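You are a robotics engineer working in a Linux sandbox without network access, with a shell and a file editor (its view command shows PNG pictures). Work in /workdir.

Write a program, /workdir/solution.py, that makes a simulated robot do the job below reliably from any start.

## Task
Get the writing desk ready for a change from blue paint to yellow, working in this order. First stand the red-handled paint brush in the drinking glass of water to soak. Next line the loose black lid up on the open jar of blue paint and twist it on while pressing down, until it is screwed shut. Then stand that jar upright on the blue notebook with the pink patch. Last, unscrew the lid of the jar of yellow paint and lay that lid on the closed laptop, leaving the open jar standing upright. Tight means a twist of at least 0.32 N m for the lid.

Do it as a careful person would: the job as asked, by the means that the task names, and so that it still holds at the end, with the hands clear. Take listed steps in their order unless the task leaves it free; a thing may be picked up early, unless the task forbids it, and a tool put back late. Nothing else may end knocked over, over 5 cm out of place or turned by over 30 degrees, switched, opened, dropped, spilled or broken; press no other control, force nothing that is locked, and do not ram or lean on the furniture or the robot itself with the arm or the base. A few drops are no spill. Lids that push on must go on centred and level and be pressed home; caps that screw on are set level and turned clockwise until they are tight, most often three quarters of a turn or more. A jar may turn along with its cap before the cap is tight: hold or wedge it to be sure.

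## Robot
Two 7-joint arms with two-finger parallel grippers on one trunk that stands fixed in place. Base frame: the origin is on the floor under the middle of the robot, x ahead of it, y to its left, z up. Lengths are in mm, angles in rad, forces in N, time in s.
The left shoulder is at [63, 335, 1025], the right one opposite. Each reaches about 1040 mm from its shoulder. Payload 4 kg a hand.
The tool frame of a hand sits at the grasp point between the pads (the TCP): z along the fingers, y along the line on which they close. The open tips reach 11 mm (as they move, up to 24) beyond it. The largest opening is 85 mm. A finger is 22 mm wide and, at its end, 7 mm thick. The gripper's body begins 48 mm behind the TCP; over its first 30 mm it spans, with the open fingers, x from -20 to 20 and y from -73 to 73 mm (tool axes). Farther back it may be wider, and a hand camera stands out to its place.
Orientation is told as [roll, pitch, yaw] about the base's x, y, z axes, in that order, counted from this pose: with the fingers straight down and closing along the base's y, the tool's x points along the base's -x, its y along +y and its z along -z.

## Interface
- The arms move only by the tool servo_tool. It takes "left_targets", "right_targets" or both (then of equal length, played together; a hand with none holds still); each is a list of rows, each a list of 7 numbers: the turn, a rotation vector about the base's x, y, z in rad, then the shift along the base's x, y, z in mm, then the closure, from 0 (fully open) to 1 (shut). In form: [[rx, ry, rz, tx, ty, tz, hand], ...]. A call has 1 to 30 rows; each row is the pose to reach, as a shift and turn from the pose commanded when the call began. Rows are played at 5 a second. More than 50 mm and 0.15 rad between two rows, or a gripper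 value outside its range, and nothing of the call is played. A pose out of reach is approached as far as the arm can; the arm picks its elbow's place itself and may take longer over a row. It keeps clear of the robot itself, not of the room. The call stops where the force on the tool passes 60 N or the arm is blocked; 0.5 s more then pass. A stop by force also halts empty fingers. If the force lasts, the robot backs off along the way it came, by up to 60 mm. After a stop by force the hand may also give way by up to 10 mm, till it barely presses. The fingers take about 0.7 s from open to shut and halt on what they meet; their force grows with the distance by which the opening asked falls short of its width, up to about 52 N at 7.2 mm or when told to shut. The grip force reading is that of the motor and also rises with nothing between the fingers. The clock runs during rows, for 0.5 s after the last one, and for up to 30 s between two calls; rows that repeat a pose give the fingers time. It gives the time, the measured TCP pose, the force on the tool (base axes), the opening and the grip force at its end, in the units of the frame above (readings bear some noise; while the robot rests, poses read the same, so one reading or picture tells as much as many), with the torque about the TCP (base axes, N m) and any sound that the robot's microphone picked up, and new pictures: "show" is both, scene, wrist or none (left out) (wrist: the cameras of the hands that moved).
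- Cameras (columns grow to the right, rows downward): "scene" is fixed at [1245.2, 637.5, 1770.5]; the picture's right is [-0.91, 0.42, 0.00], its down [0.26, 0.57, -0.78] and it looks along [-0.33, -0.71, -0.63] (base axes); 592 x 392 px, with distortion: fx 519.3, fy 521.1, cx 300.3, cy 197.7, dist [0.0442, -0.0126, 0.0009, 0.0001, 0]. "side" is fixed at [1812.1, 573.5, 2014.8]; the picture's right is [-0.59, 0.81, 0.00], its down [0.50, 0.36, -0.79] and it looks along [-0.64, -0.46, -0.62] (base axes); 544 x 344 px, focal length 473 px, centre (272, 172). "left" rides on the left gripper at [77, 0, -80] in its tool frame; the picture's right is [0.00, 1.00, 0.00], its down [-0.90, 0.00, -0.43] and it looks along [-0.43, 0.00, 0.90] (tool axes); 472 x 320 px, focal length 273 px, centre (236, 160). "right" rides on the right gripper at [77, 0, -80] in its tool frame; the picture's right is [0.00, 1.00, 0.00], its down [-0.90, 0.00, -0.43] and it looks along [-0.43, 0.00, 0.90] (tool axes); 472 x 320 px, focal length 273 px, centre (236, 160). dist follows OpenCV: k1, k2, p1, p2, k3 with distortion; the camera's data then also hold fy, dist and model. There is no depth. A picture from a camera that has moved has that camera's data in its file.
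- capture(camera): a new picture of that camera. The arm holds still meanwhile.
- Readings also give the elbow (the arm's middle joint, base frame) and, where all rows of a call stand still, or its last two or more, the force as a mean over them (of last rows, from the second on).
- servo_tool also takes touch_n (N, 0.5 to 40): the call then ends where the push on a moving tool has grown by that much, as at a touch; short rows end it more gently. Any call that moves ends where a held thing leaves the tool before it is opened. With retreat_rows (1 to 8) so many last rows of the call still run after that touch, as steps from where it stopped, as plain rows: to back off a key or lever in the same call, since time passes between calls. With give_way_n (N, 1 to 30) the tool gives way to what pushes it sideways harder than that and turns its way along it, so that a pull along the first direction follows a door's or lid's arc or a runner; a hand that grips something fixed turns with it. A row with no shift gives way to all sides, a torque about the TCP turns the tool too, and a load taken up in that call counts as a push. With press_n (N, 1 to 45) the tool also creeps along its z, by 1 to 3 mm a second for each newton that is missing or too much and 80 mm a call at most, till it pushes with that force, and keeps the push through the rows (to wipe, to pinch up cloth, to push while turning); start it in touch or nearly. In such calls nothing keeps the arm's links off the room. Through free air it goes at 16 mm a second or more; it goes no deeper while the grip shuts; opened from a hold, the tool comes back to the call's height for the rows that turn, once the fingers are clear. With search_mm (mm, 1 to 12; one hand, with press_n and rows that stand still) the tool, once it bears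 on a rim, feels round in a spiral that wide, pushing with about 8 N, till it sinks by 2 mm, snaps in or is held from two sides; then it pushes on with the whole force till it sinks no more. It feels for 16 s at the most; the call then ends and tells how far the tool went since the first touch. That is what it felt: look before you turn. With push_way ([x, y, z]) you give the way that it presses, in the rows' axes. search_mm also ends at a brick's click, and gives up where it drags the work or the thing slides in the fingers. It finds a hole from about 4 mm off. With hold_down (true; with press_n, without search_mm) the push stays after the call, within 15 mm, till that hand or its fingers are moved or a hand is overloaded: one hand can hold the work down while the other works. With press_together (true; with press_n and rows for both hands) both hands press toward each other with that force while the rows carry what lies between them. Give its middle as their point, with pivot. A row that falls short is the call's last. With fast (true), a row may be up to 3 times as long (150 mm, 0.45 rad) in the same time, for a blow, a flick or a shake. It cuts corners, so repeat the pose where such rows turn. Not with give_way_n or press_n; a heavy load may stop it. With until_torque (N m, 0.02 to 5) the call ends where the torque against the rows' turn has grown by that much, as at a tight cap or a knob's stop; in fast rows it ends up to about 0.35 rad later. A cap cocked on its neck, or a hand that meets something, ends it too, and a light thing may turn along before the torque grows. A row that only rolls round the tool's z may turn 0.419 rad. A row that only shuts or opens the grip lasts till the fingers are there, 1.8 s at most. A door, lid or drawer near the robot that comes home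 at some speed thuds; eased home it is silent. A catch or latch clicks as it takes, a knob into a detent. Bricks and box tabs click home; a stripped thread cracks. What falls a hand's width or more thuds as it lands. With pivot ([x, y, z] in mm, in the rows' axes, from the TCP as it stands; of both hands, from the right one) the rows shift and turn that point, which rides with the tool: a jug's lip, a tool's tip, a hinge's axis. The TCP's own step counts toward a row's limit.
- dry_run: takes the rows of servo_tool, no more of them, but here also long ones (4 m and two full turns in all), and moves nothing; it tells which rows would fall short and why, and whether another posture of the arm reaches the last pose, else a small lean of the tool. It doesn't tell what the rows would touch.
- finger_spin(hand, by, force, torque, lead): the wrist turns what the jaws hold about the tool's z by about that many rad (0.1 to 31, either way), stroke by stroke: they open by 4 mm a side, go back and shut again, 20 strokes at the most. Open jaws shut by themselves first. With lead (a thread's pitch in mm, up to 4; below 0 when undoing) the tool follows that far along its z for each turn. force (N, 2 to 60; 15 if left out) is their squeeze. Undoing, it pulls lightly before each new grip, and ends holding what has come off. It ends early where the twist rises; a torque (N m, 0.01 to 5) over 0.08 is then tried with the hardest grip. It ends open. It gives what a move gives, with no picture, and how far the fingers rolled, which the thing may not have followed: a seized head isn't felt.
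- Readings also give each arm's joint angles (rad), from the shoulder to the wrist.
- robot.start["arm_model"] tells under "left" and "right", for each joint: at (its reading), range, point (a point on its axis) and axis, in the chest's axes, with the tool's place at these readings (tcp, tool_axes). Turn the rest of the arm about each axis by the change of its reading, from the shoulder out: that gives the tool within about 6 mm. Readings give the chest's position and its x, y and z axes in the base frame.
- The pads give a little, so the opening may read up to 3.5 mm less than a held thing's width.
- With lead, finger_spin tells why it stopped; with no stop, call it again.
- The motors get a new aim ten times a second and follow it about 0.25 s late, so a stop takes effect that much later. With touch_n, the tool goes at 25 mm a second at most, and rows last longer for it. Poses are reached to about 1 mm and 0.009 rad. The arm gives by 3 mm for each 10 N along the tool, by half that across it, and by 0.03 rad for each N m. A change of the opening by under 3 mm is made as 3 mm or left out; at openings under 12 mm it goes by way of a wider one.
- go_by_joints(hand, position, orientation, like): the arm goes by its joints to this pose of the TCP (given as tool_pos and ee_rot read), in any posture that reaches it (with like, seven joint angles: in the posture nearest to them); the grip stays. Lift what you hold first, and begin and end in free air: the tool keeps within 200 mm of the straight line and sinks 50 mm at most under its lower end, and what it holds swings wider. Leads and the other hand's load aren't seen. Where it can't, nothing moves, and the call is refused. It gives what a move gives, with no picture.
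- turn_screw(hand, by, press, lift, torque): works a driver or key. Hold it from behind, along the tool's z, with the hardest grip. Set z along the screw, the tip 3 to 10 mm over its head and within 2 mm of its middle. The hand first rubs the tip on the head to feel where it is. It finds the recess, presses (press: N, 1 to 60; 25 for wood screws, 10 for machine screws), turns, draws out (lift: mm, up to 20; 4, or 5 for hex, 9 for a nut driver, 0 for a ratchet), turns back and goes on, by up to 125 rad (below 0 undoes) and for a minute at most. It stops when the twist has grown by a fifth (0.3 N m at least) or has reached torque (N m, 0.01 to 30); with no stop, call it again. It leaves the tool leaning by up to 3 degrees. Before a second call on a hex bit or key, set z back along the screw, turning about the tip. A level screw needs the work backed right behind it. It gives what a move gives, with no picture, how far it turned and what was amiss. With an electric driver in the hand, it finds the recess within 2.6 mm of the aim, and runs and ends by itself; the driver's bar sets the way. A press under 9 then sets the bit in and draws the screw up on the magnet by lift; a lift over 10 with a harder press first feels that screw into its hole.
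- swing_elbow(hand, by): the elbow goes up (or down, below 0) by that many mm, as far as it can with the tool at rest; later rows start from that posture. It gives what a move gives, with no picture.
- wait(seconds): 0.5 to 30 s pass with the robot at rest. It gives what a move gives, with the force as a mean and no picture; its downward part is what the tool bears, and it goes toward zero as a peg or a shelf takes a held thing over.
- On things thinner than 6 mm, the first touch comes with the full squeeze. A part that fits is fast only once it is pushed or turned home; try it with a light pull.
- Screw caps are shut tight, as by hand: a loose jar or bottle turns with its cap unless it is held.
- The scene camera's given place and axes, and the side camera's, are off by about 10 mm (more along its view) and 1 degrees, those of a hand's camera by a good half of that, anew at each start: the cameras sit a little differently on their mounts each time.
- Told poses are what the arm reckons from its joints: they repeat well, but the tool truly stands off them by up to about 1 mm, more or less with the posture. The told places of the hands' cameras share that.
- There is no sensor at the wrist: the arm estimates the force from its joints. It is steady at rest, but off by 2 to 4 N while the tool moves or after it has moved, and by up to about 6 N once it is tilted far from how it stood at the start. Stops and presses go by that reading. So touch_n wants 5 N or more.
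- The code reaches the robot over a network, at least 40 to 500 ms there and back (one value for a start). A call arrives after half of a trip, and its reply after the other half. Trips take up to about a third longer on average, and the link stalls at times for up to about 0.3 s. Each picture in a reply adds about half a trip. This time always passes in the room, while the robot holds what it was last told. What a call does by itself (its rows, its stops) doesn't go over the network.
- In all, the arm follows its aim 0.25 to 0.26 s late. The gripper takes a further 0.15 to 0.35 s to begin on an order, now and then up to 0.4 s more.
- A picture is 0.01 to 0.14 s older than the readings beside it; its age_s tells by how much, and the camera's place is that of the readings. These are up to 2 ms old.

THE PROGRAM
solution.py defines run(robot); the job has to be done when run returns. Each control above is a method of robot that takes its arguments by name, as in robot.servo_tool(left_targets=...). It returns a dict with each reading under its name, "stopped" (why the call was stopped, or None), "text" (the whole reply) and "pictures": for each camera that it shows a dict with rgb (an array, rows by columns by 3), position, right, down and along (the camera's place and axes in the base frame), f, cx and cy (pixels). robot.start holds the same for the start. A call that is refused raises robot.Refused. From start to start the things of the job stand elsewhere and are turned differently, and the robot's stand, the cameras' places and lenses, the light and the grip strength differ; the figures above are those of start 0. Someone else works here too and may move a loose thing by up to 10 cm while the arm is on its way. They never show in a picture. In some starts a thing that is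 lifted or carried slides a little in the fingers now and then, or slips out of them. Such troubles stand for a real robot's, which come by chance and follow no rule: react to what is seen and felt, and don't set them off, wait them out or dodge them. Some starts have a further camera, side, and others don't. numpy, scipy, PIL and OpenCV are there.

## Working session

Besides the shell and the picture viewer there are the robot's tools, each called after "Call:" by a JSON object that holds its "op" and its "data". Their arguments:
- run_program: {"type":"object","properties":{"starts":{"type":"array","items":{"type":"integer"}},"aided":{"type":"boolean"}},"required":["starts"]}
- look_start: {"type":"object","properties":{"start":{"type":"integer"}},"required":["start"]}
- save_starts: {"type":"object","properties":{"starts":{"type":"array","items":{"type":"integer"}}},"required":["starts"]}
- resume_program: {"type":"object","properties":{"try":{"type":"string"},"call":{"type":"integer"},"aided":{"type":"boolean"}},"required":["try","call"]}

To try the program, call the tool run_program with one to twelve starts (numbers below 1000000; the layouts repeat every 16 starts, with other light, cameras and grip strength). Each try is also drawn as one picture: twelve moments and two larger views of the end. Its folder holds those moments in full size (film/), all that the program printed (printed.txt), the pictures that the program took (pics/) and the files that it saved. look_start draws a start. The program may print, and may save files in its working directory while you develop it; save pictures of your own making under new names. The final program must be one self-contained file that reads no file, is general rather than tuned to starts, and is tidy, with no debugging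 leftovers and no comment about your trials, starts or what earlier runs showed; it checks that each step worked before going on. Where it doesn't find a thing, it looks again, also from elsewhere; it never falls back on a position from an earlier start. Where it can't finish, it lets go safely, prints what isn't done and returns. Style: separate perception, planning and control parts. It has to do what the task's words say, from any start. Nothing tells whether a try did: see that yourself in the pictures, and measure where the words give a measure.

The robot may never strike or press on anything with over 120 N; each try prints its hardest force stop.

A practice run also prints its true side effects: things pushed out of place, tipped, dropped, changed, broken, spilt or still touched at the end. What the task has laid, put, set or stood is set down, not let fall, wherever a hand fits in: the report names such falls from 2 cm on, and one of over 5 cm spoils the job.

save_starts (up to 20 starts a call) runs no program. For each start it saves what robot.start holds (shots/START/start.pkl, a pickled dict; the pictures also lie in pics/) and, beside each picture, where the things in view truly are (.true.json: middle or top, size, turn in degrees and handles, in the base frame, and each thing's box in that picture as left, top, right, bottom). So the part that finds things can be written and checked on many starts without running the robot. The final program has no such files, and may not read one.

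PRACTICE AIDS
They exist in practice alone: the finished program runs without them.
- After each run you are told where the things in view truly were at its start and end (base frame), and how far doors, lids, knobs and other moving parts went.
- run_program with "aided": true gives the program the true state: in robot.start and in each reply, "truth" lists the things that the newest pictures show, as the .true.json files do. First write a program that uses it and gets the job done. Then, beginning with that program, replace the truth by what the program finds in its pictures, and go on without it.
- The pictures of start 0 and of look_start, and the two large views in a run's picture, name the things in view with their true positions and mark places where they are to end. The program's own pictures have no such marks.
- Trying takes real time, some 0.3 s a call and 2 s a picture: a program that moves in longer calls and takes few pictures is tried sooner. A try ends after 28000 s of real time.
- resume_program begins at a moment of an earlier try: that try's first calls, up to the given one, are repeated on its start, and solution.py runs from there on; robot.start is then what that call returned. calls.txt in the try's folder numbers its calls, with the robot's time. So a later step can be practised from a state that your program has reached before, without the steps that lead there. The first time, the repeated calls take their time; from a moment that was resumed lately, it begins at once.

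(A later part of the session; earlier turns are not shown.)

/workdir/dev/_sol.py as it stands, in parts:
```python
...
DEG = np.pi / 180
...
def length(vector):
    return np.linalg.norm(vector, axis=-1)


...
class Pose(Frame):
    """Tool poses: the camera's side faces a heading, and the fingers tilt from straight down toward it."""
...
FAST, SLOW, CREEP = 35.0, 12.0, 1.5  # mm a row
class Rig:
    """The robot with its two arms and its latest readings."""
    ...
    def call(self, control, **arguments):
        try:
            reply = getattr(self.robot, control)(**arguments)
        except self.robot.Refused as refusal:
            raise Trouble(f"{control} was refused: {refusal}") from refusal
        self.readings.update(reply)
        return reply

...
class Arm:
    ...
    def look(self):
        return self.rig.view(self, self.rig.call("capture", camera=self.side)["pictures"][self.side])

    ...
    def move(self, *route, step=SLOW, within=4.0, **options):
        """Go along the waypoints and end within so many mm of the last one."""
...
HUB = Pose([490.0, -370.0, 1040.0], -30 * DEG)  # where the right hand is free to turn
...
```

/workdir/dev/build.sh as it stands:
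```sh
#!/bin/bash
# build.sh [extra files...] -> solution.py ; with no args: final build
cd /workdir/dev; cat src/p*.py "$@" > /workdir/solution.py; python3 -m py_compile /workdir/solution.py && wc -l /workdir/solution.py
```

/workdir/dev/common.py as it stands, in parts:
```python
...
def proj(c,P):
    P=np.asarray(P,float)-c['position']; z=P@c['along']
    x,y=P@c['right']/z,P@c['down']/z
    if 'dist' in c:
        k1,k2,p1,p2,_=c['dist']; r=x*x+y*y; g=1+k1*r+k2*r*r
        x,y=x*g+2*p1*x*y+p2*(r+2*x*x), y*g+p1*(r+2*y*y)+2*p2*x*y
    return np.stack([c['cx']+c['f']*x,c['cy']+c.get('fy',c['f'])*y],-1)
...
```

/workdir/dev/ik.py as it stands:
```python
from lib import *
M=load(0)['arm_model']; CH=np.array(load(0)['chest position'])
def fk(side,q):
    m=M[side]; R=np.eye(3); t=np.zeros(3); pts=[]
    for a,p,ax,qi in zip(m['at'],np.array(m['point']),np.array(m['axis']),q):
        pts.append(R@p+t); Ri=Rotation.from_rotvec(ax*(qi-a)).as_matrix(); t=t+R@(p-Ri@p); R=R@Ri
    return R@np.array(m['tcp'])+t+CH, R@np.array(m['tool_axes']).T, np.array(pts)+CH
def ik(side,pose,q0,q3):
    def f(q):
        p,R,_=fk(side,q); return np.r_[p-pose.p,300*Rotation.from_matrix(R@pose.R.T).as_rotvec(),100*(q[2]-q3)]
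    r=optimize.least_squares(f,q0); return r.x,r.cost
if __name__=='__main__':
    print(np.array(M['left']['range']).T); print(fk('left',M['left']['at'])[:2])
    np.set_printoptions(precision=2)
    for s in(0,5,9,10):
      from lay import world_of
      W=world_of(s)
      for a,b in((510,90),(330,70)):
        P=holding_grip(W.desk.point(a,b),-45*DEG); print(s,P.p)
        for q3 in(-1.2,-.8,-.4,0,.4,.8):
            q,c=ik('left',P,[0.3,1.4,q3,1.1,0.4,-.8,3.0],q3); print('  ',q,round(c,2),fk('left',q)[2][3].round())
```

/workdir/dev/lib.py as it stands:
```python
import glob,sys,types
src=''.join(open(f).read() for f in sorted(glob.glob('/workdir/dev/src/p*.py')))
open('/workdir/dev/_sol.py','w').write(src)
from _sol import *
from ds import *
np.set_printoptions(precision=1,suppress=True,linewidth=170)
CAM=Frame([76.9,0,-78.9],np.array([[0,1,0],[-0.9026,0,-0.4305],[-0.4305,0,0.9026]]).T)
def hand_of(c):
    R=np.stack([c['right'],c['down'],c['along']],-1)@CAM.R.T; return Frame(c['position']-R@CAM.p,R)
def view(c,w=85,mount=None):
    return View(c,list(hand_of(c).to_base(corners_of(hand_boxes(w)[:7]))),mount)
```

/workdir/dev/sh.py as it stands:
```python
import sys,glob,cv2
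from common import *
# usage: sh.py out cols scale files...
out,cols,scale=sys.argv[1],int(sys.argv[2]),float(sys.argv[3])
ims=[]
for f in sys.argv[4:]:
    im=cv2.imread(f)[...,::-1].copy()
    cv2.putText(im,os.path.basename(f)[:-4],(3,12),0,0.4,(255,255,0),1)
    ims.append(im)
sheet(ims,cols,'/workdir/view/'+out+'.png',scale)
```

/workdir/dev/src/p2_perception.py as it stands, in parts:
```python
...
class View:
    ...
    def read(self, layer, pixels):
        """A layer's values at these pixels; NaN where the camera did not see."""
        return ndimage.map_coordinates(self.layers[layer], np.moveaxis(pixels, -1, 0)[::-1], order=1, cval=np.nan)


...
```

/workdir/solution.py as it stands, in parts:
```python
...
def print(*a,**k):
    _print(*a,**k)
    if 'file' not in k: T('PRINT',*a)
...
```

View /workdir/view/a.png

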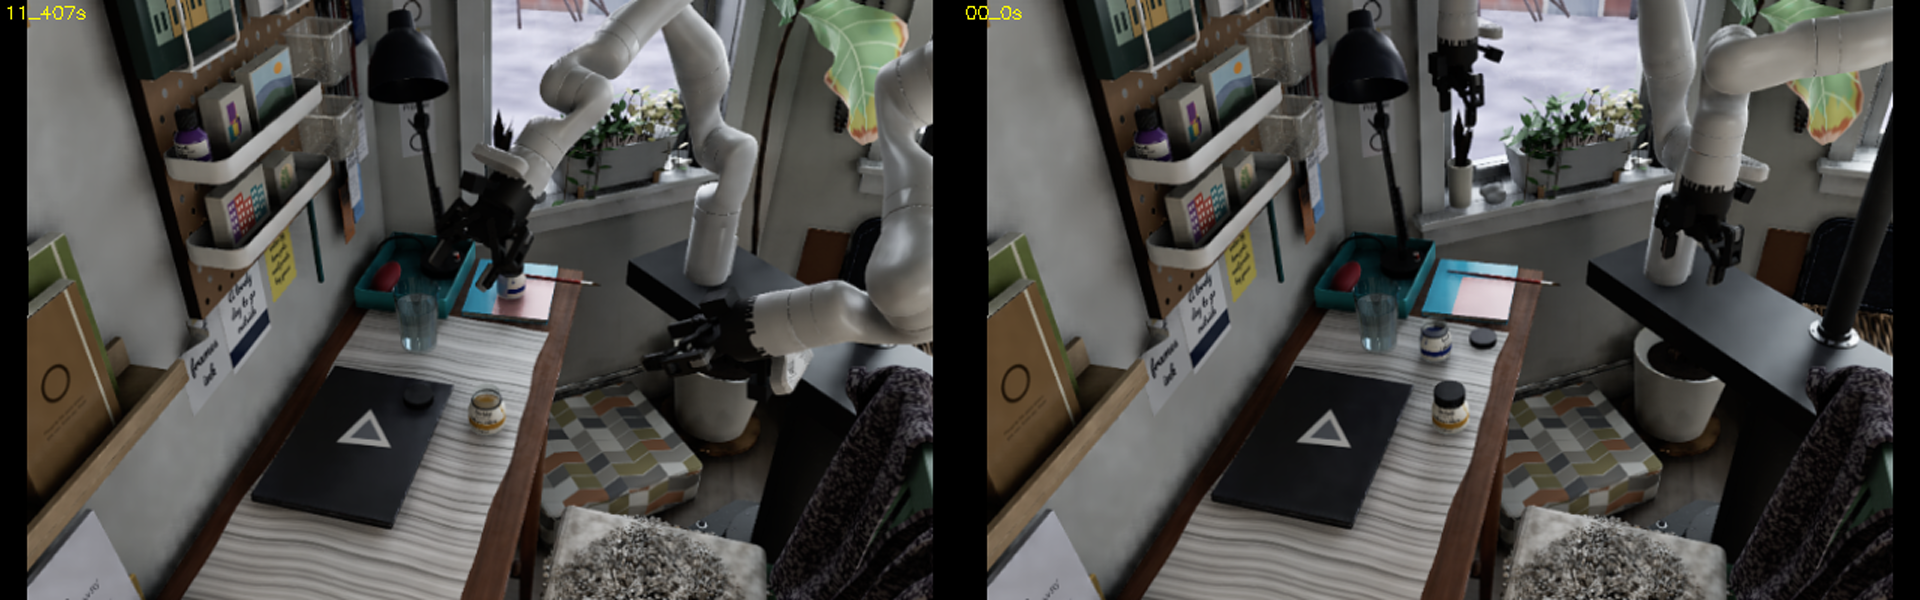

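```bash
cd /workdir/dev; python3 sh.py a 2 1.7 ../start0/pics/000_scene.png ../start0/pics/000_side.png; ls ../shots/5 ../shots/5/pics 2>/dev/null | head -20; cat common.py | head -40
```

```text
../shots/5:
pics
start.pkl

../shots/5/pics:
000_left.json
000_left.png
000_left.true.json
000_right.json
000_right.png
000_right.true.json
000_scene.json
000_scene.png
000_scene.true.json
000_side.json
000_side.png
000_side.true.json
import pickle, json, glob, os, numpy as np, cv2
def load(s): return pickle.load(open(f'/workdir/shots/{s}/start.pkl','rb'))
def truth(s):
    out=[]
    for f in sorted(glob.glob(f'/workdir/shots/{s}/pics/*.true.json')):
        for t in json.load(open(f))['things']:
            k=(t['name'],tuple(t.get('centre',t.get('top'))))
            if k not in [o[0] for o in out]: out.append((k,t))
    return [o[1] for o in out]
def sheet(ims,cols,path,scale=1):
    h=max(i.shape[0] for i in ims); w=max(i.shape[1] for i in ims)
    rows=(len(ims)+cols-1)//cols
    S=np.zeros((rows*h,cols*w,3),np.uint8)
    for k,i in enumerate(ims):
        if i.ndim==2: i=np.dstack([i]*3)
        S[k//cols*h:k//cols*h+i.shape[0],k%cols*w:k%cols*w+i.shape[1]]=i
    if scale!=1: S=cv2.resize(S,None,fx=scale,fy=scale,interpolation=cv2.INTER_CUBIC)
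    cv2.imwrite(path,S[...,::-1])
def pic(path):
    d=json.load(open(path[:-4]+'.json')); 
    for k in('position','right','down','along'): d[k]=np.array(d[k])
    d['rgb']=cv2.imread(path)[...,::-1].copy(); return d
def proj(c,P):
    P=np.asarray(P,float)-c['position']; z=P@c['along']
    x,y=P@c['right']/z,P@c['down']/z
    if 'dist' in c:
        k1,k2,p1,p2,_=c['dist']; r=x*x+y*y; g=1+k1*r+k2*r*r
        x,y=x*g+2*p1*x*y+p2*(r+2*x*x), y*g+p1*(r+2*y*y)+2*p2*x*y
    return np.stack([c['cx']+c['f']*x,c['cy']+c.get('fy',c['f'])*y],-1)
def ortho(c,o,a,b,ar,br,res=1.0,grid=None,gamma=1):
    A,Bb=np.meshgrid(np.arange(ar[0],ar[1],res),np.arange(br[0],br[1],res))
    P=np.array(o)+A[...,None]*np.array(a)+Bb[...,None]*np.array(b)
    uv=proj(c,P).astype(np.float32)-0.5
    im=cv2.remap(c['rgb'],uv[...,0],uv[...,1],cv2.INTER_CUBIC)
    if gamma!=1: im=(255*(im/255.)**gamma).astype(np.uint8)
    if grid:
        for x in range(int(np.ceil(ar[0]/grid))*grid,int(ar[1]),grid):
            i=int((x-ar[0])/res); im[:,i]=im[:,i]*0.6+np.array([0,100,0]); cv2.putText(im,str(x),(i+1,10),0,0.33,(255,255,0),1)
        for y in range(int(np.ceil(br[0]/grid))*grid,int(br[1]),grid):
            i=int((y-br[0])/res); im[i]=im[i]*0.6+np.array([0,100,0]); cv2.putText(im,str(y),(1,i-1),0,0.33,(255,255,0),1)
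```

View /workdir/view/a.png

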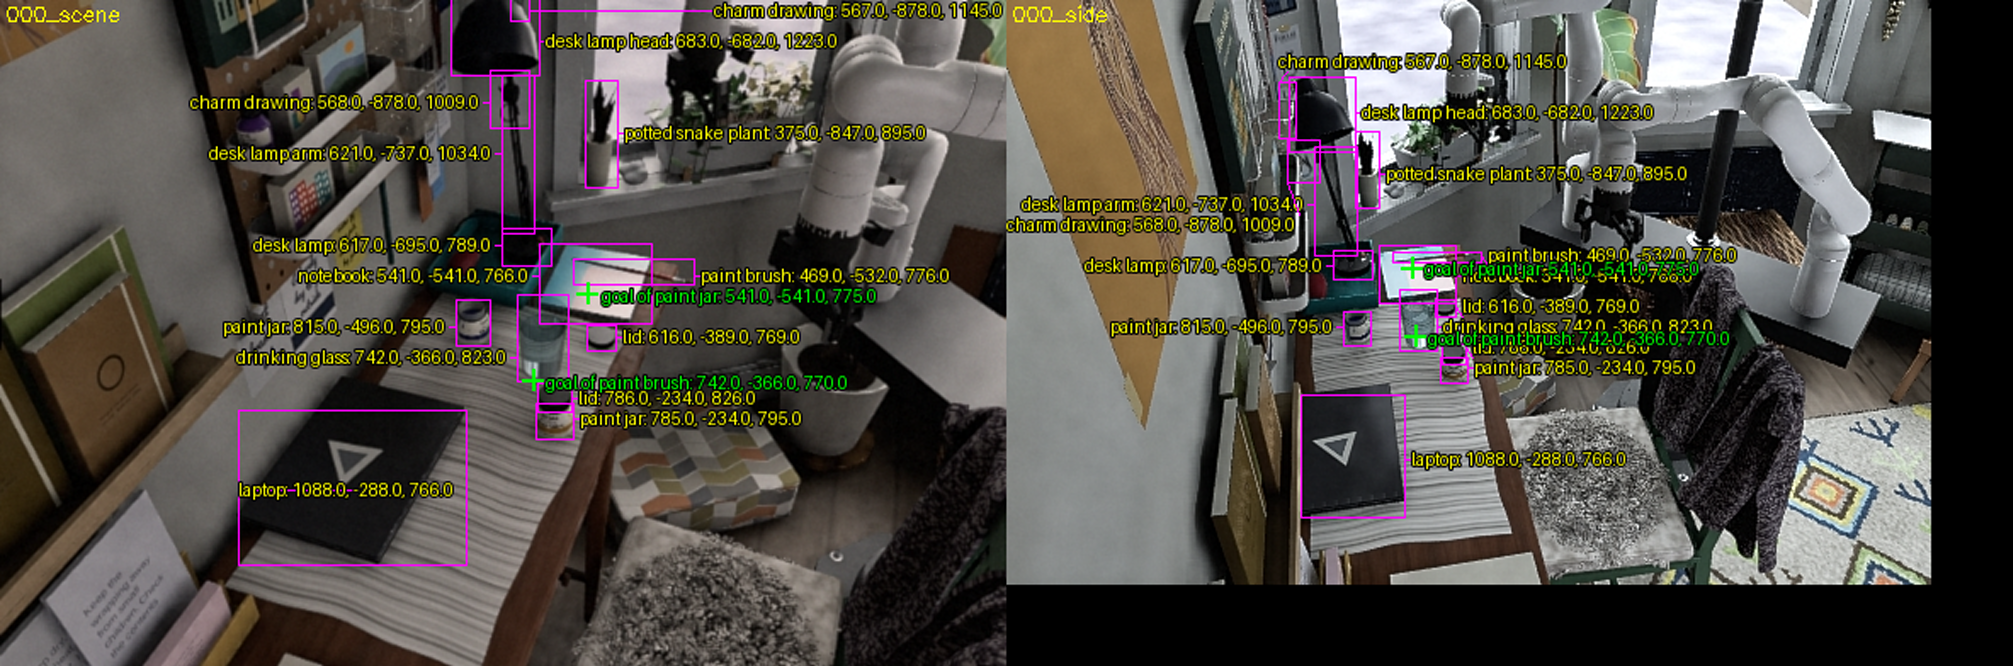

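```bash
cd /workdir/dev; cat > x4.py <<'E'

def run(robot):
    robot.wait(seconds=1)
    print(robot.start['right_joint angles'],robot.start['right_elbow'],robot.start['left_elbow'])
E
./build.sh x4.py
```

```text
1678 /workdir/solution.py
```

Call:
{"op": "resume_program", "data": {"try": "021_start1029", "call": 1}}

```text
start 1029: the program ran to its end; ended at 4 s after 1 calls; force stops 0; side effects: none; picture: runs/022_start1029/film.png
truly, at the start (base frame, mm): paint brush middle [398.0, -462.0, 776.0], turned -135.0 degrees; water glass top [714.0, -416.0, 770.0], turned 89.0 degrees; paint jar middle [639.0, -337.0, 795.0], turned -148.0 degrees; notebook middle [470.0, -470.0, 766.0], turned 138.0 degrees; paint jar middle [715.0, -163.0, 795.0], turned 135.0 degrees; laptop middle [916.0, -237.0, 766.0], turned -136.0 degrees; desk lamp arm middle [551.0, -667.0, 1034.0], turned to -0.3 degrees (shut -10.0, open 80.0); desk lamp head middle [613.0, -611.0, 1223.0], turned to 0.0 degrees (shut -50.0, open 10.0); charm drawing middle [496.0, -808.0, 1145.0], turned 171.0 degrees; charm drawing middle [497.0, -808.0, 1009.0], turned 171.0 degrees; fair pass middle [706.0, -671.0, 1220.0], turned -135.0 degrees; fair pass middle [692.0, -657.0, 1285.0], turned -135.0 degrees; charm drawing middle [495.0, -807.0, 1284.0], turned 171.0 degrees; fair pass middle [729.0, -623.0, 1250.0], turned -135.0 degrees; fair pass middle [743.0, -637.0, 1210.0], turned -135.0 degrees; desk lamp switch middle [527.0, -599.0, 795.0], turned to -0.0 degrees (shut 0.0, open 50.0)
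truly, at the end (base frame, mm): paint brush middle [398.0, -462.0, 776.0], turned -135.0 degrees; water glass top [714.0, -416.0, 770.0], turned 89.0 degrees; paint jar middle [639.0, -337.0, 795.0], turned -148.0 degrees; notebook middle [470.0, -470.0, 766.0], turned 138.0 degrees; paint jar middle [715.0, -163.0, 795.0], turned 135.0 degrees; laptop middle [916.0, -237.0, 766.0], turned -136.0 degrees; lid middle [545.0, -318.0, 769.0], turned 134.0 degrees; desk lamp arm middle [551.0, -667.0, 1034.0], turned to -0.3 degrees (shut -10.0, open 80.0); drinking glass middle [714.0, -416.0, 823.0], turned 89.0 degrees; desk lamp head middle [613.0, -611.0, 1223.0], turned to 0.0 degrees (shut -50.0, open 10.0); desk lamp switch middle [527.0, -599.0, 795.0], turned to -0.0 degrees (shut 0.0, open 50.0); binder clip jaw middle [781.0, -542.0, 1139.0], turned to -0.0 degrees (shut 0.0, open 30.0); binder clip jaw middle [804.0, -520.0, 1139.0], turned to -0.0 degrees (shut 0.0, open 30.0); desk lamp middle [547.0, -625.0, 789.0], turned 135.0 degrees; lid middle [715.0, -163.0, 826.0], turned 135.0 degrees; desk tray middle [615.0, -608.0, 783.0], turned 135.0 degrees
truly, parts that move: desk lamp arm turns from -10 (shut) to 80 (open) degrees: -0.3 at the start, -0.3 to -0.3 on the way, -0.3 at the end; desk lamp head turns from -50 (shut) to 10 (open) degrees: 0 at the start, 0 to 0 on the way, 0 at the end; desk lamp switch turns from 0 (shut) to 50 (open) degrees: -0 at the start, -0 to -0 on the way, -0 at the end; binder clip jaw turns from 0 (shut) to 30 (open) degrees: -0 at the start, -0 to -0 on the way, -0 at the end; binder clip jaw turns from 0 (shut) to 30 (open) degrees: -0 at the start, -0 to -0 on the way, -0 at the end
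[0.337, 0.33, 0.602, 1.529, -0.188, 1.342, -2.855] [194.0, -290.0, 1422.0] [168.1, 212.1, 1414.0]
```

```bash
cd /workdir/dev; cat > x4.py <<'E'

def run(robot):
    rig=Rig(robot); L,R=rig.left,rig.right
    print(robot.start['right_elbow'],robot.start['left_elbow'])
    P=L.pose
    for h,t,dp in ((80,-95,(0,0,60)),(75,-125,(0,0,120)),(45,-125,(0,0,120))):
        try: L.move(Pose(P.p+dp,h*DEG,t*DEG),step=FAST)
        except Trouble as e: print(e)
        L.look(); print(L.read('elbow'))
    rig.call('capture',camera='scene')
E
./build.sh x4.py
```

```text
1684 /workdir/solution.py
```

Call:
{"op": "resume_program", "data": {"try": "021_start1029", "call": 187}}

```text
start 1029: the program ran to its end; ended at 413 s after 7 calls; force stops 0; side effects: plant chain tuft13b is still touched; picture: runs/023_start1029/film.png
truly, at the start (base frame, mm): paint brush middle [398.0, -462.0, 776.0], turned -135.0 degrees; water glass top [714.0, -416.0, 770.0], turned 89.0 degrees; paint jar middle [639.0, -337.0, 795.0], turned -148.0 degrees; notebook middle [470.0, -470.0, 766.0], turned 138.0 degrees; paint jar middle [715.0, -163.0, 795.0], turned 135.0 degrees; laptop middle [916.0, -237.0, 766.0], turned -136.0 degrees; desk lamp arm middle [551.0, -667.0, 1034.0], turned to -0.3 degrees (shut -10.0, open 80.0); desk lamp head middle [613.0, -611.0, 1223.0], turned to 0.0 degrees (shut -50.0, open 10.0); charm drawing middle [496.0, -808.0, 1145.0], turned 171.0 degrees; charm drawing middle [497.0, -808.0, 1009.0], turned 171.0 degrees; fair pass middle [706.0, -671.0, 1220.0], turned -135.0 degrees; fair pass middle [692.0, -657.0, 1285.0], turned -135.0 degrees; charm drawing middle [495.0, -807.0, 1284.0], turned 171.0 degrees; fair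 pass middle [729.0, -623.0, 1250.0], turned -135.0 degrees; fair pass middle [743.0, -637.0, 1210.0], turned -135.0 degrees; desk lamp switch middle [527.0, -599.0, 795.0], turned to -0.0 degrees (shut 0.0, open 50.0)
truly, at the end (base frame, mm): paint brush middle [398.0, -462.0, 776.0], turned -135.0 degrees; water glass top [714.0, -416.0, 770.0], turned 89.0 degrees; paint jar middle [482.0, -458.0, 806.0], turned -104.0 degrees; notebook middle [470.0, -470.0, 766.0], turned 138.0 degrees; paint jar middle [720.0, -164.0, 795.0], turned 135.0 degrees; laptop middle [916.0, -237.0, 766.0], turned -136.0 degrees; pin box middle [933.0, -396.0, 1168.0], turned -135.0 degrees; sticker pack middle [1011.0, -318.0, 1178.0], turned -135.0 degrees; lid middle [797.0, -259.0, 784.0], turned 120.0 degrees; woven desk mat middle [863.0, -205.0, 761.0], its own corners [[1243.0, -86.0, 761.0], [988.0, 173.0, 761.0], [487.0, -315.0, 761.0], [742.0, -575.0, 761.0]], 100% lying open; laptop lid middle [914.0, -235.0, 775.0], turned to -0.0 degrees (shut 0.0, open 105.0); bead box middle [1004.0, -325.0, 1294.0], turned -135.0 degrees; postcard pack middle [923.0, -407.0, 1297.0], turned -135.0 degrees; greeting note middle [1018.0, -396.0, 960.0], turned -135.0 degrees; binder clip jaw middle [804.0, -520.0, 1139.0], turned to -0.0 degrees (shut 0.0, open 30.0); brush pen middle [856.0, -508.0, 995.0], turned -135.0 degrees
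truly, parts that move: desk lamp arm turns from -10 (shut) to 80 (open) degrees: -0.3 at the start, -0.3 to -0.3 on the way, -0.3 at the end; desk lamp head turns from -50 (shut) to 10 (open) degrees: 0 at the start, 0 to 0 on the way, 0 at the end; desk lamp switch turns from 0 (shut) to 50 (open) degrees: -0 at the start, -0 to -0 on the way, -0 at the end; binder clip jaw turns from 0 (shut) to 30 (open) degrees: -0 at the start, -0 to -0 on the way, -0 at the end; binder clip jaw turns from 0 (shut) to 30 (open) degrees: -0 at the start, -0 to -0 on the way, -0 at the end; binder clip jaw turns from 0 (shut) to 30 (open) degrees: -0 at the start, -0 to -0 on the way, -0 at the end; binder clip jaw turns from 0 (shut) to 30 (open) degrees: -0 at the start, -0 to -0 on the way, -0 at the end; laptop lid turns from 0 (shut) to 105 (open) degrees: -0 at the start, -0 to -0 on the way, -0 at the end
[261.0, -325.9, 1394.0] [264.0, 133.2, 1335.2]
[ 409.1  307.  1258.9]
[ 442.   382.  1194.1]
[ 478.9  364.  1034. ]
```

```bash
cd /workdir/dev; ls ../runs/023_start1029/pics; python3 sh.py a 2 1.4 $(ls ../runs/023_start1029/pics/*.png | tail -4)
```

```text
224_right.json
224_right.png
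226_left.json
226_left.png
228_left.json
228_left.png
230_left.json
230_left.png
231_scene.json
231_scene.png
```

View /workdir/view/a.png

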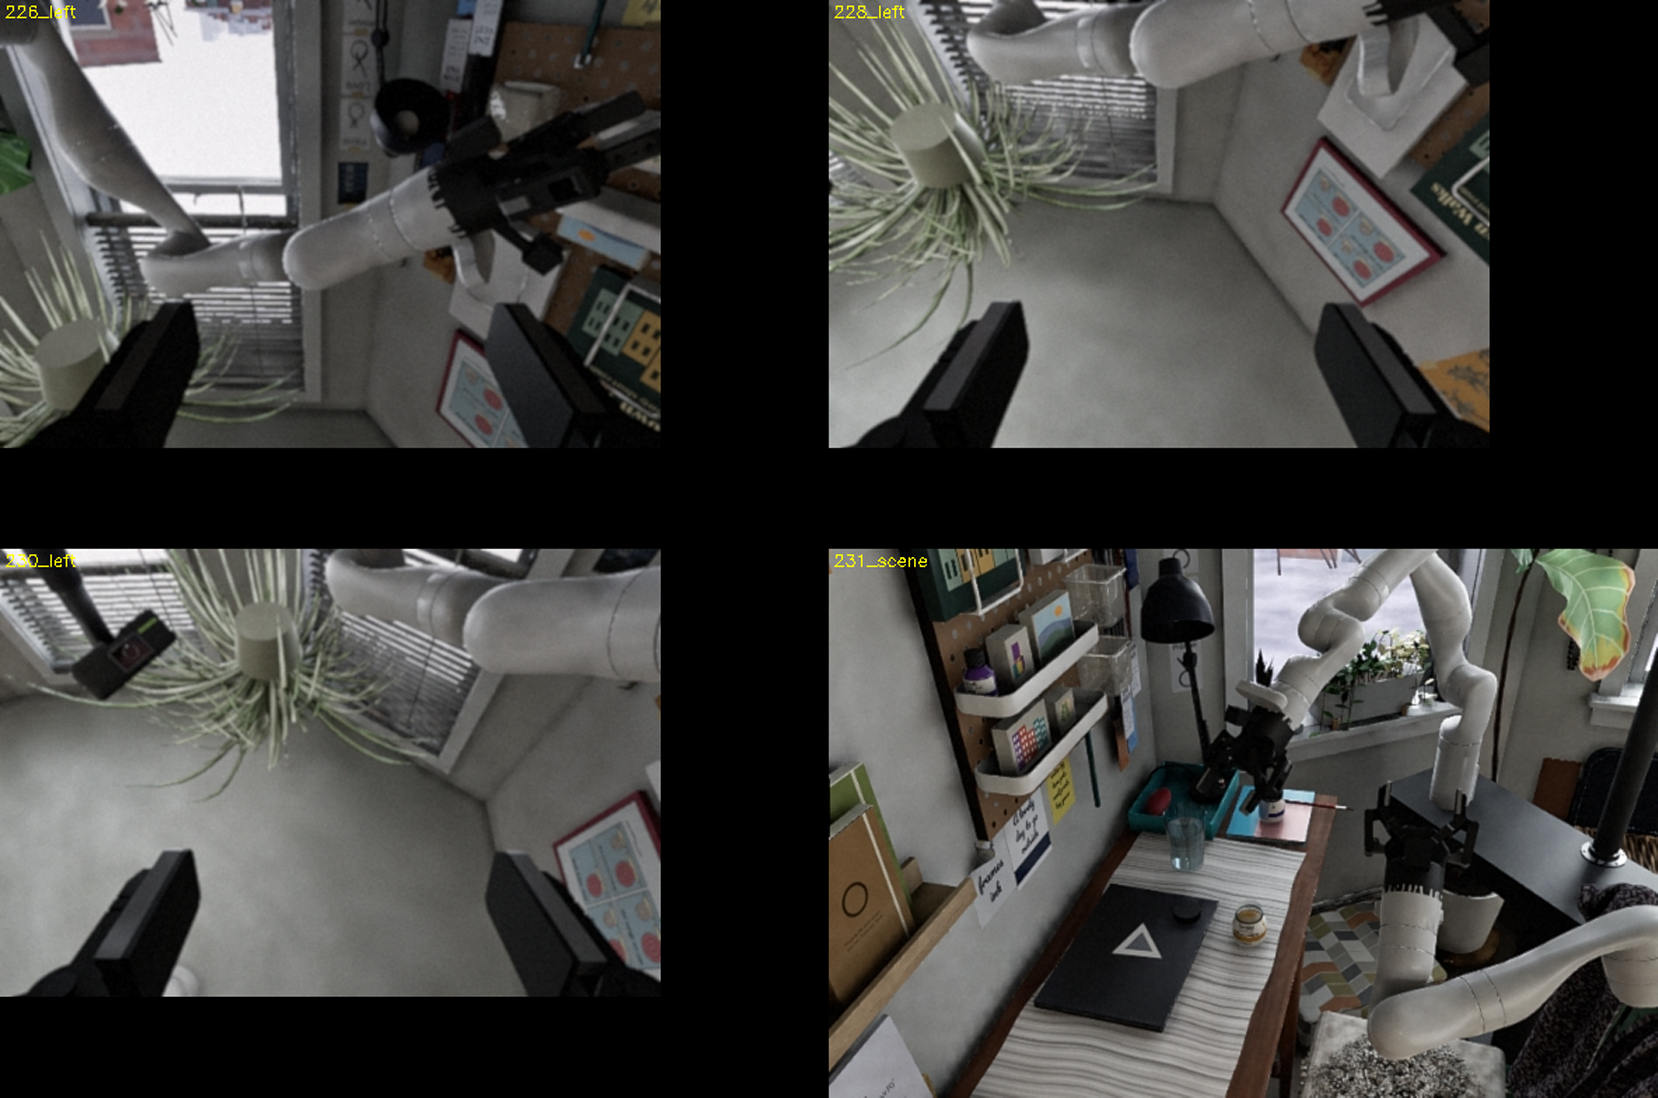

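```bash
cd /workdir/dev; cat > t16.py <<'E'
from ik import *
import re,glob
C=[pic(f'/workdir/runs/023_start1029/pics/{n}_left.png') for n in(226,228,230)]
def tri(uv):
    return optimize.least_squares(lambda p:np.concatenate([proj(c,p)-u for c,u in zip(C,uv) if u is not None]),[200,-400,1600]).x
print('pot',tri([(48.6,239),(66,91),(187,52)]))
for r in sorted(glob.glob('/workdir/runs/019*')+glob.glob('/workdir/runs/021*')):
    L=[l for l in open(r+'/trace.txt') if re.search(r' R \d+ ',l) and ' q [' in l]
    nb=[float(x) for x in re.search(r'nb \[(.*?)\]',open(r+'/trace.txt').read()).group(1).split()]; off=np.r_[nb[0]-541,nb[1]+541,0]
    best=(1e9,)
    for l in L:
        q=np.array(re.search(r' q \[(.*?)\]',l).group(1).split(),float); t,R,P=fk('right',q)
        pts=np.concatenate([np.linspace(P[3],P[5],10),np.linspace(P[5],t,10)]); d=length(pts-(np.array([683,-682,1190])+off))
        if d.min()<best[0]: best=(d.min().round(),d.argmin(),l[:70])
    E=np.array([fk('right',np.array(re.search(r' q \[(.*?)\]',l).group(1).split(),float))[2][3] for l in L])
    print(r[-9:],off[:2].round(),'lamp',best,'elbow top',(E[E[:,2].argsort()[-1]]-off).round(),'end',(E[-1]-off).round())
E
python3 t16.py; python3 - <<'E'
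import cv2,numpy as np
a=cv2.imread('/workdir/runs/023_start1029/pics/226_left.png')[130:320,0:190]; b=cv2.imread('/workdir/runs/023_start1029/pics/228_left.png')[0:190,0:190]; c=cv2.imread('/workdir/runs/023_start1029/pics/230_left.png')[0:190,110:300]
cv2.imwrite('/workdir/view/a.png',cv2.resize(np.hstack([a,b,c]),None,fx=3,fy=3,interpolation=cv2.INTER_CUBIC))
E
```

```text
pot [-160.5 -410.6 1751.5]
19_start0 [-1. -0.] lamp (np.float64(205.0), np.int64(11), '56 151.4 work/soak_brush/take_brush/travel/move R 18  [507.2 -569.4 88') elbow top [ 171. -382. 1428.] end [ 315. -415. 1349.]
19_start1 [2. 0.] lamp (np.float64(169.0), np.int64(12), '142 372.9 work/survey/open_to R 2  [559.7 -528.9 974.5] h39.8 t-0.2 w8') elbow top [ 168. -383. 1428.] end [ 237. -569. 1322.]
9_start10 [-1.  1.] lamp (np.float64(194.0), np.int64(9), '177 410.3 work/survey/open_to R 2  [550.0 -535.0 899.7] h34.8 t0.3 w85') elbow top [ 171. -383. 1428.] end [ 295. -360. 1374.]
9_start11 [-1. -1.] lamp (np.float64(202.0), np.int64(9), '56 166.1 work/soak_brush/take_brush/travel/move R 18  [508.2 -571.8 88') elbow top [ 171. -382. 1428.] end [ 344. -424. 1321.]
19_start3 [-36.  36.] lamp (np.float64(207.0), np.int64(9), '254 538.8 work/survey/open_to R 2  [507.6 -494.7 899.3] h29.8 t0.0 w85') elbow top [ 166. -411. 1437.] end [ 329. -396. 1374.]
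19_start4 [34. 35.] lamp (np.float64(194.0), np.int64(9), '39 92.5 work/soak_brush/find_station/carry/take/open_to R 2  [589.5 -4') elbow top [ 150. -383. 1427.] end [ 379. -485. 1221.]
19_start7 [1. 0.] lamp (np.float64(188.0), np.int64(9), '126 302.3 work/survey/open_to R 2  [555.4 -529.0 899.4] h35.1 t0.3 w85') elbow top [ 179. -360. 1427.] end [ 342. -426. 1321.]
19_start9 [36. 36.] lamp (np.float64(178.0), np.int64(9), '39 103.6 work/soak_brush/find_station/fetched/carry/take/open_to R 2  ') elbow top [ 139. -407. 1427.] end [ 247. -564. 1322.]
start1010 [0. 2.] lamp (np.float64(204.0), np.int64(9), "106 255.5 work/shelve_blue_jar/carry/touch_down/creep R 8 {'touch_n': ") elbow top [ 170. -384. 1428.] end [ 398. -486. 1221.]
start1029 [-71.  72.] lamp (np.float64(195.0), np.int64(9), '106 243.0 work/shelve_blue_jar/carry/move R 15  [483.3 -455.5 824.8] h') elbow top [ 171. -415. 1443.] end [ 331. -407. 1395.]
start1046 [ 1. -0.] lamp (np.float64(205.0), np.int64(9), '110 246.4 work/shelve_blue_jar/carry/release/move R 8  [555.8 -530.2 9') elbow top [ 178. -360. 1427.] end [ 342. -425. 1321.]
start1064 [-1.  0.] lamp (np.float64(194.0), np.int64(9), '158 359.8 work/survey/open_to R 2  [550.9 -530.8 899.6] h30.3 t0.0 w85') elbow top [ 181. -360. 1427.] end [ 344. -426. 1321.]
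start1084 [1. 1.] lamp (np.float64(205.0), np.int64(9), '93 224.2 work/shelve_blue_jar/carry/move R 20  [546.4 -528.0 824.3] h3') elbow top [ 169. -383. 1428.] end [ 320. -390. 1349.]
start1101 [36. 37.] lamp (np.float64(187.0), np.int64(11), '132 274.9 work/shelve_blue_jar/carry/release/move R 8  [593.6 -491.9 8') elbow top [ 133. -419. 1428.] end [ 316. -432. 1321.]
start1118 [-37.  36.] lamp (np.float64(209.0), np.int64(11), '59 138.1 work/soak_brush/take_brush/travel/move R 18  [471.5 -533.4 88') elbow top [ 139. -375. 1443.] end [ 418. -554. 1221.]
start1135 [35. 35.] lamp (np.float64(191.0), np.int64(11), '113 253.8 work/survey/open_to R 2  [581.8 -488.6 899.0] h20.3 t0.1 w85') elbow top [ 140. -406. 1427.] end [ 316. -431. 1321.]
```

View /workdir/view/a.png

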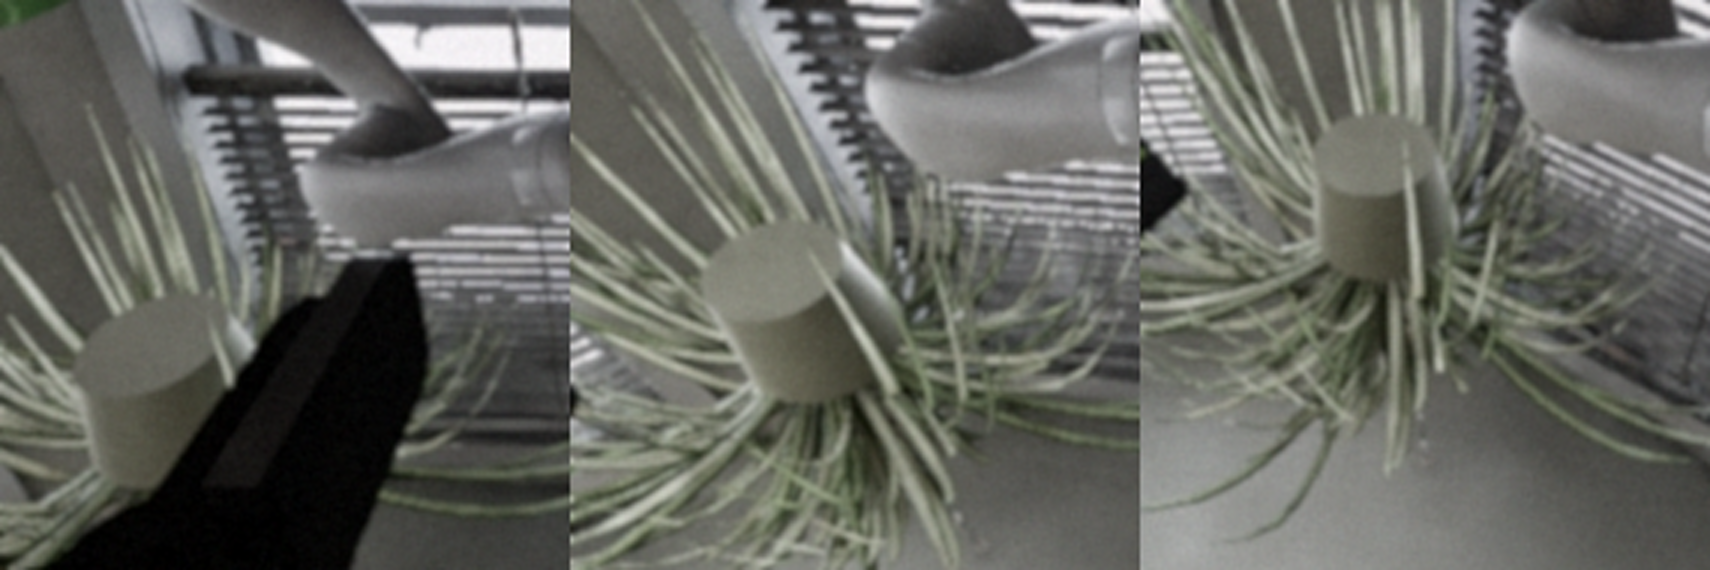

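```bash
cd /workdir/dev; cat > x4.py <<'E'

def run(robot):
    rig=Rig(robot); L,R=rig.left,rig.right
    R.move(Pose([600,-200,1040],0,20*DEG),step=FAST)
    R.move(HUB,step=FAST); print(R.read('elbow'),R.read('joint angles'))
    P=L.pose
    for p,h,t in (((420,150,1150),75,-95),((300,120,1200),85,-100)):
        try: L.move(Pose(p,h*DEG,t*DEG),step=FAST)
        except Trouble as e: print(e)
        L.look(); print(L.read('elbow'))
    L.move(P,step=FAST)
E
./build.sh x4.py
```

```text
1685 /workdir/solution.py
```

Call:
{"op": "resume_program", "data": {"try": "021_start1029", "call": 187}}

```text
start 1029: the program ran to its end; ended at 418 s after 7 calls; force stops 0; side effects: plant chain tuft13b is still touched; picture: runs/024_start1029/film.png
truly, at the start (base frame, mm): paint brush middle [398.0, -462.0, 776.0], turned -135.0 degrees; water glass top [714.0, -416.0, 770.0], turned 89.0 degrees; paint jar middle [639.0, -337.0, 795.0], turned -148.0 degrees; notebook middle [470.0, -470.0, 766.0], turned 138.0 degrees; paint jar middle [715.0, -163.0, 795.0], turned 135.0 degrees; laptop middle [916.0, -237.0, 766.0], turned -136.0 degrees; desk lamp arm middle [551.0, -667.0, 1034.0], turned to -0.3 degrees (shut -10.0, open 80.0); desk lamp head middle [613.0, -611.0, 1223.0], turned to 0.0 degrees (shut -50.0, open 10.0); charm drawing middle [496.0, -808.0, 1145.0], turned 171.0 degrees; charm drawing middle [497.0, -808.0, 1009.0], turned 171.0 degrees; fair pass middle [706.0, -671.0, 1220.0], turned -135.0 degrees; fair pass middle [692.0, -657.0, 1285.0], turned -135.0 degrees; charm drawing middle [495.0, -807.0, 1284.0], turned 171.0 degrees; fair pass middle [729.0, -623.0, 1250.0], turned -135.0 degrees; fair pass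 middle [743.0, -637.0, 1210.0], turned -135.0 degrees; desk lamp switch middle [527.0, -599.0, 795.0], turned to -0.0 degrees (shut 0.0, open 50.0)
truly, at the end (base frame, mm): paint brush middle [398.0, -462.0, 776.0], turned -135.0 degrees; water glass top [714.0, -416.0, 770.0], turned 89.0 degrees; paint jar middle [482.0, -458.0, 806.0], turned -104.0 degrees; notebook middle [470.0, -470.0, 766.0], turned 138.0 degrees; paint jar middle [720.0, -164.0, 795.0], turned 135.0 degrees; laptop middle [916.0, -237.0, 766.0], turned -136.0 degrees; lid middle [482.0, -458.0, 836.0], turned 62.0 degrees; desk lamp arm middle [551.0, -667.0, 1034.0], turned to -0.3 degrees (shut -10.0, open 80.0); drinking glass middle [714.0, -416.0, 823.0], turned 89.0 degrees; desk lamp head middle [612.0, -611.0, 1223.0], turned to 0.0 degrees (shut -50.0, open 10.0); desk lamp switch middle [527.0, -599.0, 795.0], turned to -0.0 degrees (shut 0.0, open 50.0); binder clip jaw middle [781.0, -542.0, 1139.0], turned to -0.0 degrees (shut 0.0, open 30.0); binder clip jaw middle [804.0, -520.0, 1139.0], turned to -0.0 degrees (shut 0.0, open 30.0); desk lamp middle [546.0, -625.0, 789.0], turned 135.0 degrees; desk tray middle [615.0, -608.0, 783.0], turned 135.0 degrees; fair pass middle [729.0, -623.0, 1250.0], turned -135.0 degrees
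truly, parts that move: desk lamp arm turns from -10 (shut) to 80 (open) degrees: -0.3 at the start, -0.3 to -0.3 on the way, -0.3 at the end; desk lamp head turns from -50 (shut) to 10 (open) degrees: 0 at the start, 0 to 0 on the way, 0 at the end; desk lamp switch turns from 0 (shut) to 50 (open) degrees: -0 at the start, -0 to -0 on the way, -0 at the end; laptop lid turns from 0 (shut) to 105 (open) degrees: -0 at the start, -0 to -0 on the way, -0 at the end; binder clip jaw turns from 0 (shut) to 30 (open) degrees: -0 at the start, -0 to -0 on the way, -0 at the end; binder clip jaw turns from 0 (shut) to 30 (open) degrees: -0 at the start, -0 to -0 on the way, -0 at the end; binder clip jaw turns from 0 (shut) to 30 (open) degrees: -0 at the start, -0 to -0 on the way, -0 at the end
[ 186.2 -357.7 1425.1] [-0.176  0.314 -0.106  1.503  0.03   1.332 -0.457]
[ 307.   376.1 1362. ]
[ 179.1  402.9 1422.1]
```

```bash
cd /workdir/dev; python3 sh.py a 2 1.7 $(ls ../runs/024_start1029/pics/*left.png | tail -2) ../runs/024_start1029/film/11*.png ../runs/022_start1029/film/11*.png; grep " R " ../runs/021_start1029/trace.txt | head -3 | cut -c1-200
```

```text
1 2.2 work/get_ready/move R 7  [489.5 -369.8 1039.6] h-179.8 t0.0 w85.2 F [2 2 3] Tz [-0.12] oTz [0.01] q [0.3 0.3 0.6 1.5 -0.2 1.3 -2.9] 
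3 5.7 work/get_ready/move R 11  [490.1 -370.5 1040.2] h-105.0 t0.1 w85.2 F [0 1 2] Tz [-0.20] oTz [0.02] q [0.2 0.3 0.4 1.5 -0.1 1.3 -1.6] 
4 8.6 work/get_ready/move R 11  [490.3 -369.4 1040.6] h-30.1 t0.0 w85.2 F [-0 1 1] Tz [-0.20] oTz [0.04] q [-0.0 0.3 0.1 1.5 -0.0 1.3 -0.4] 
```

View /workdir/view/a.png

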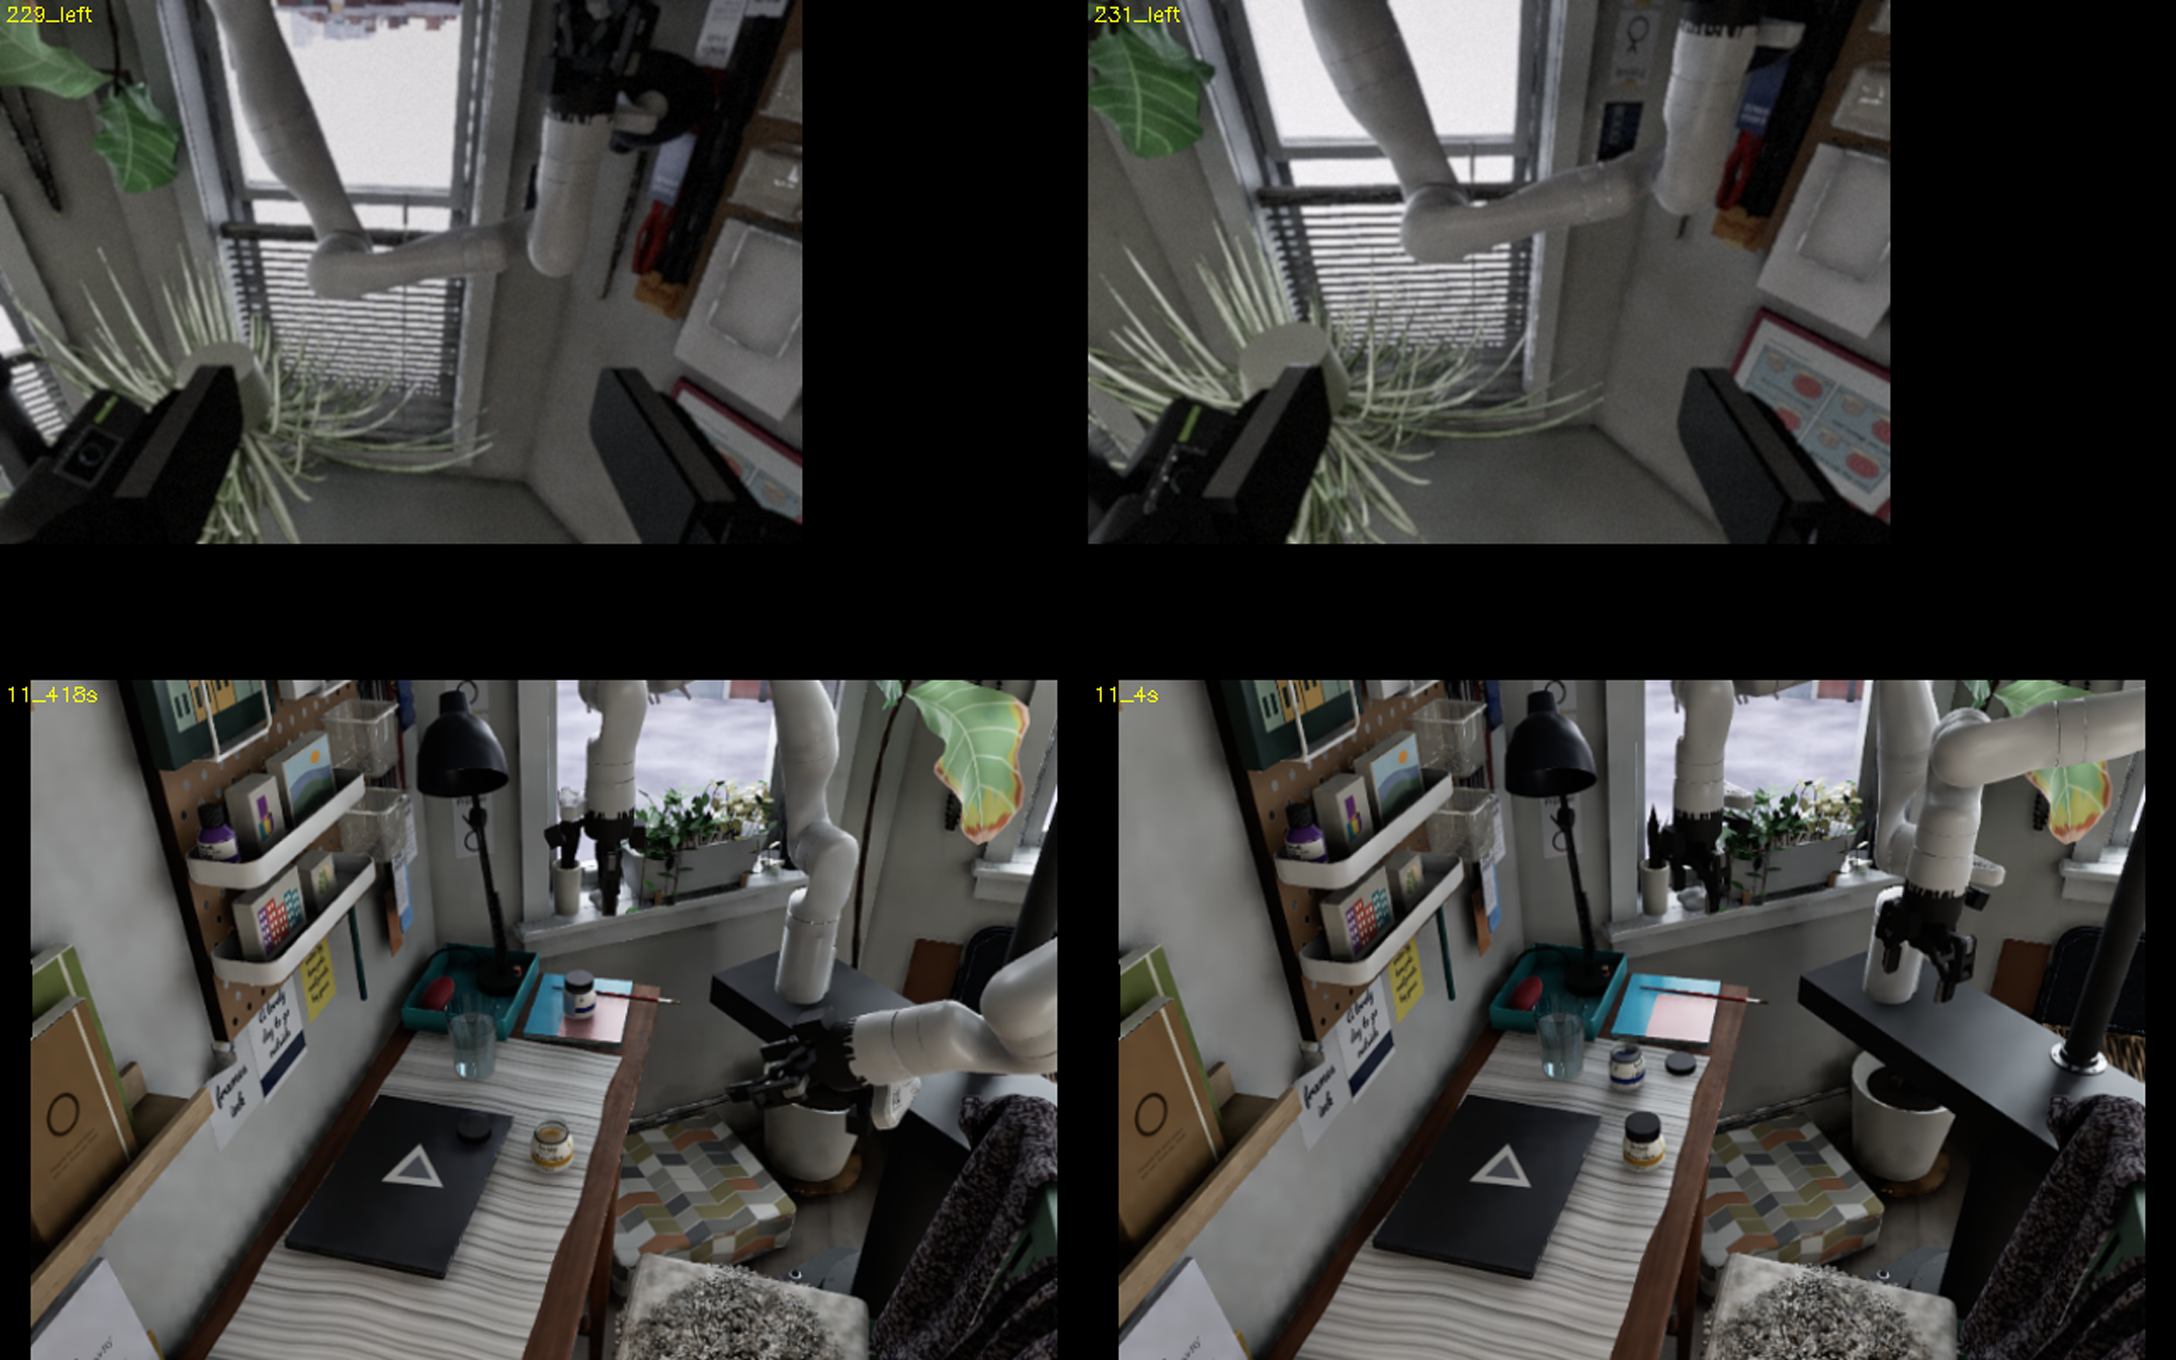

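```bash
cd /workdir/dev; cat > x4.py <<'E'

def run(robot):
    for k in range(10): robot.wait(seconds=30)
E
./build.sh x4.py
```

```text
1677 /workdir/solution.py
```

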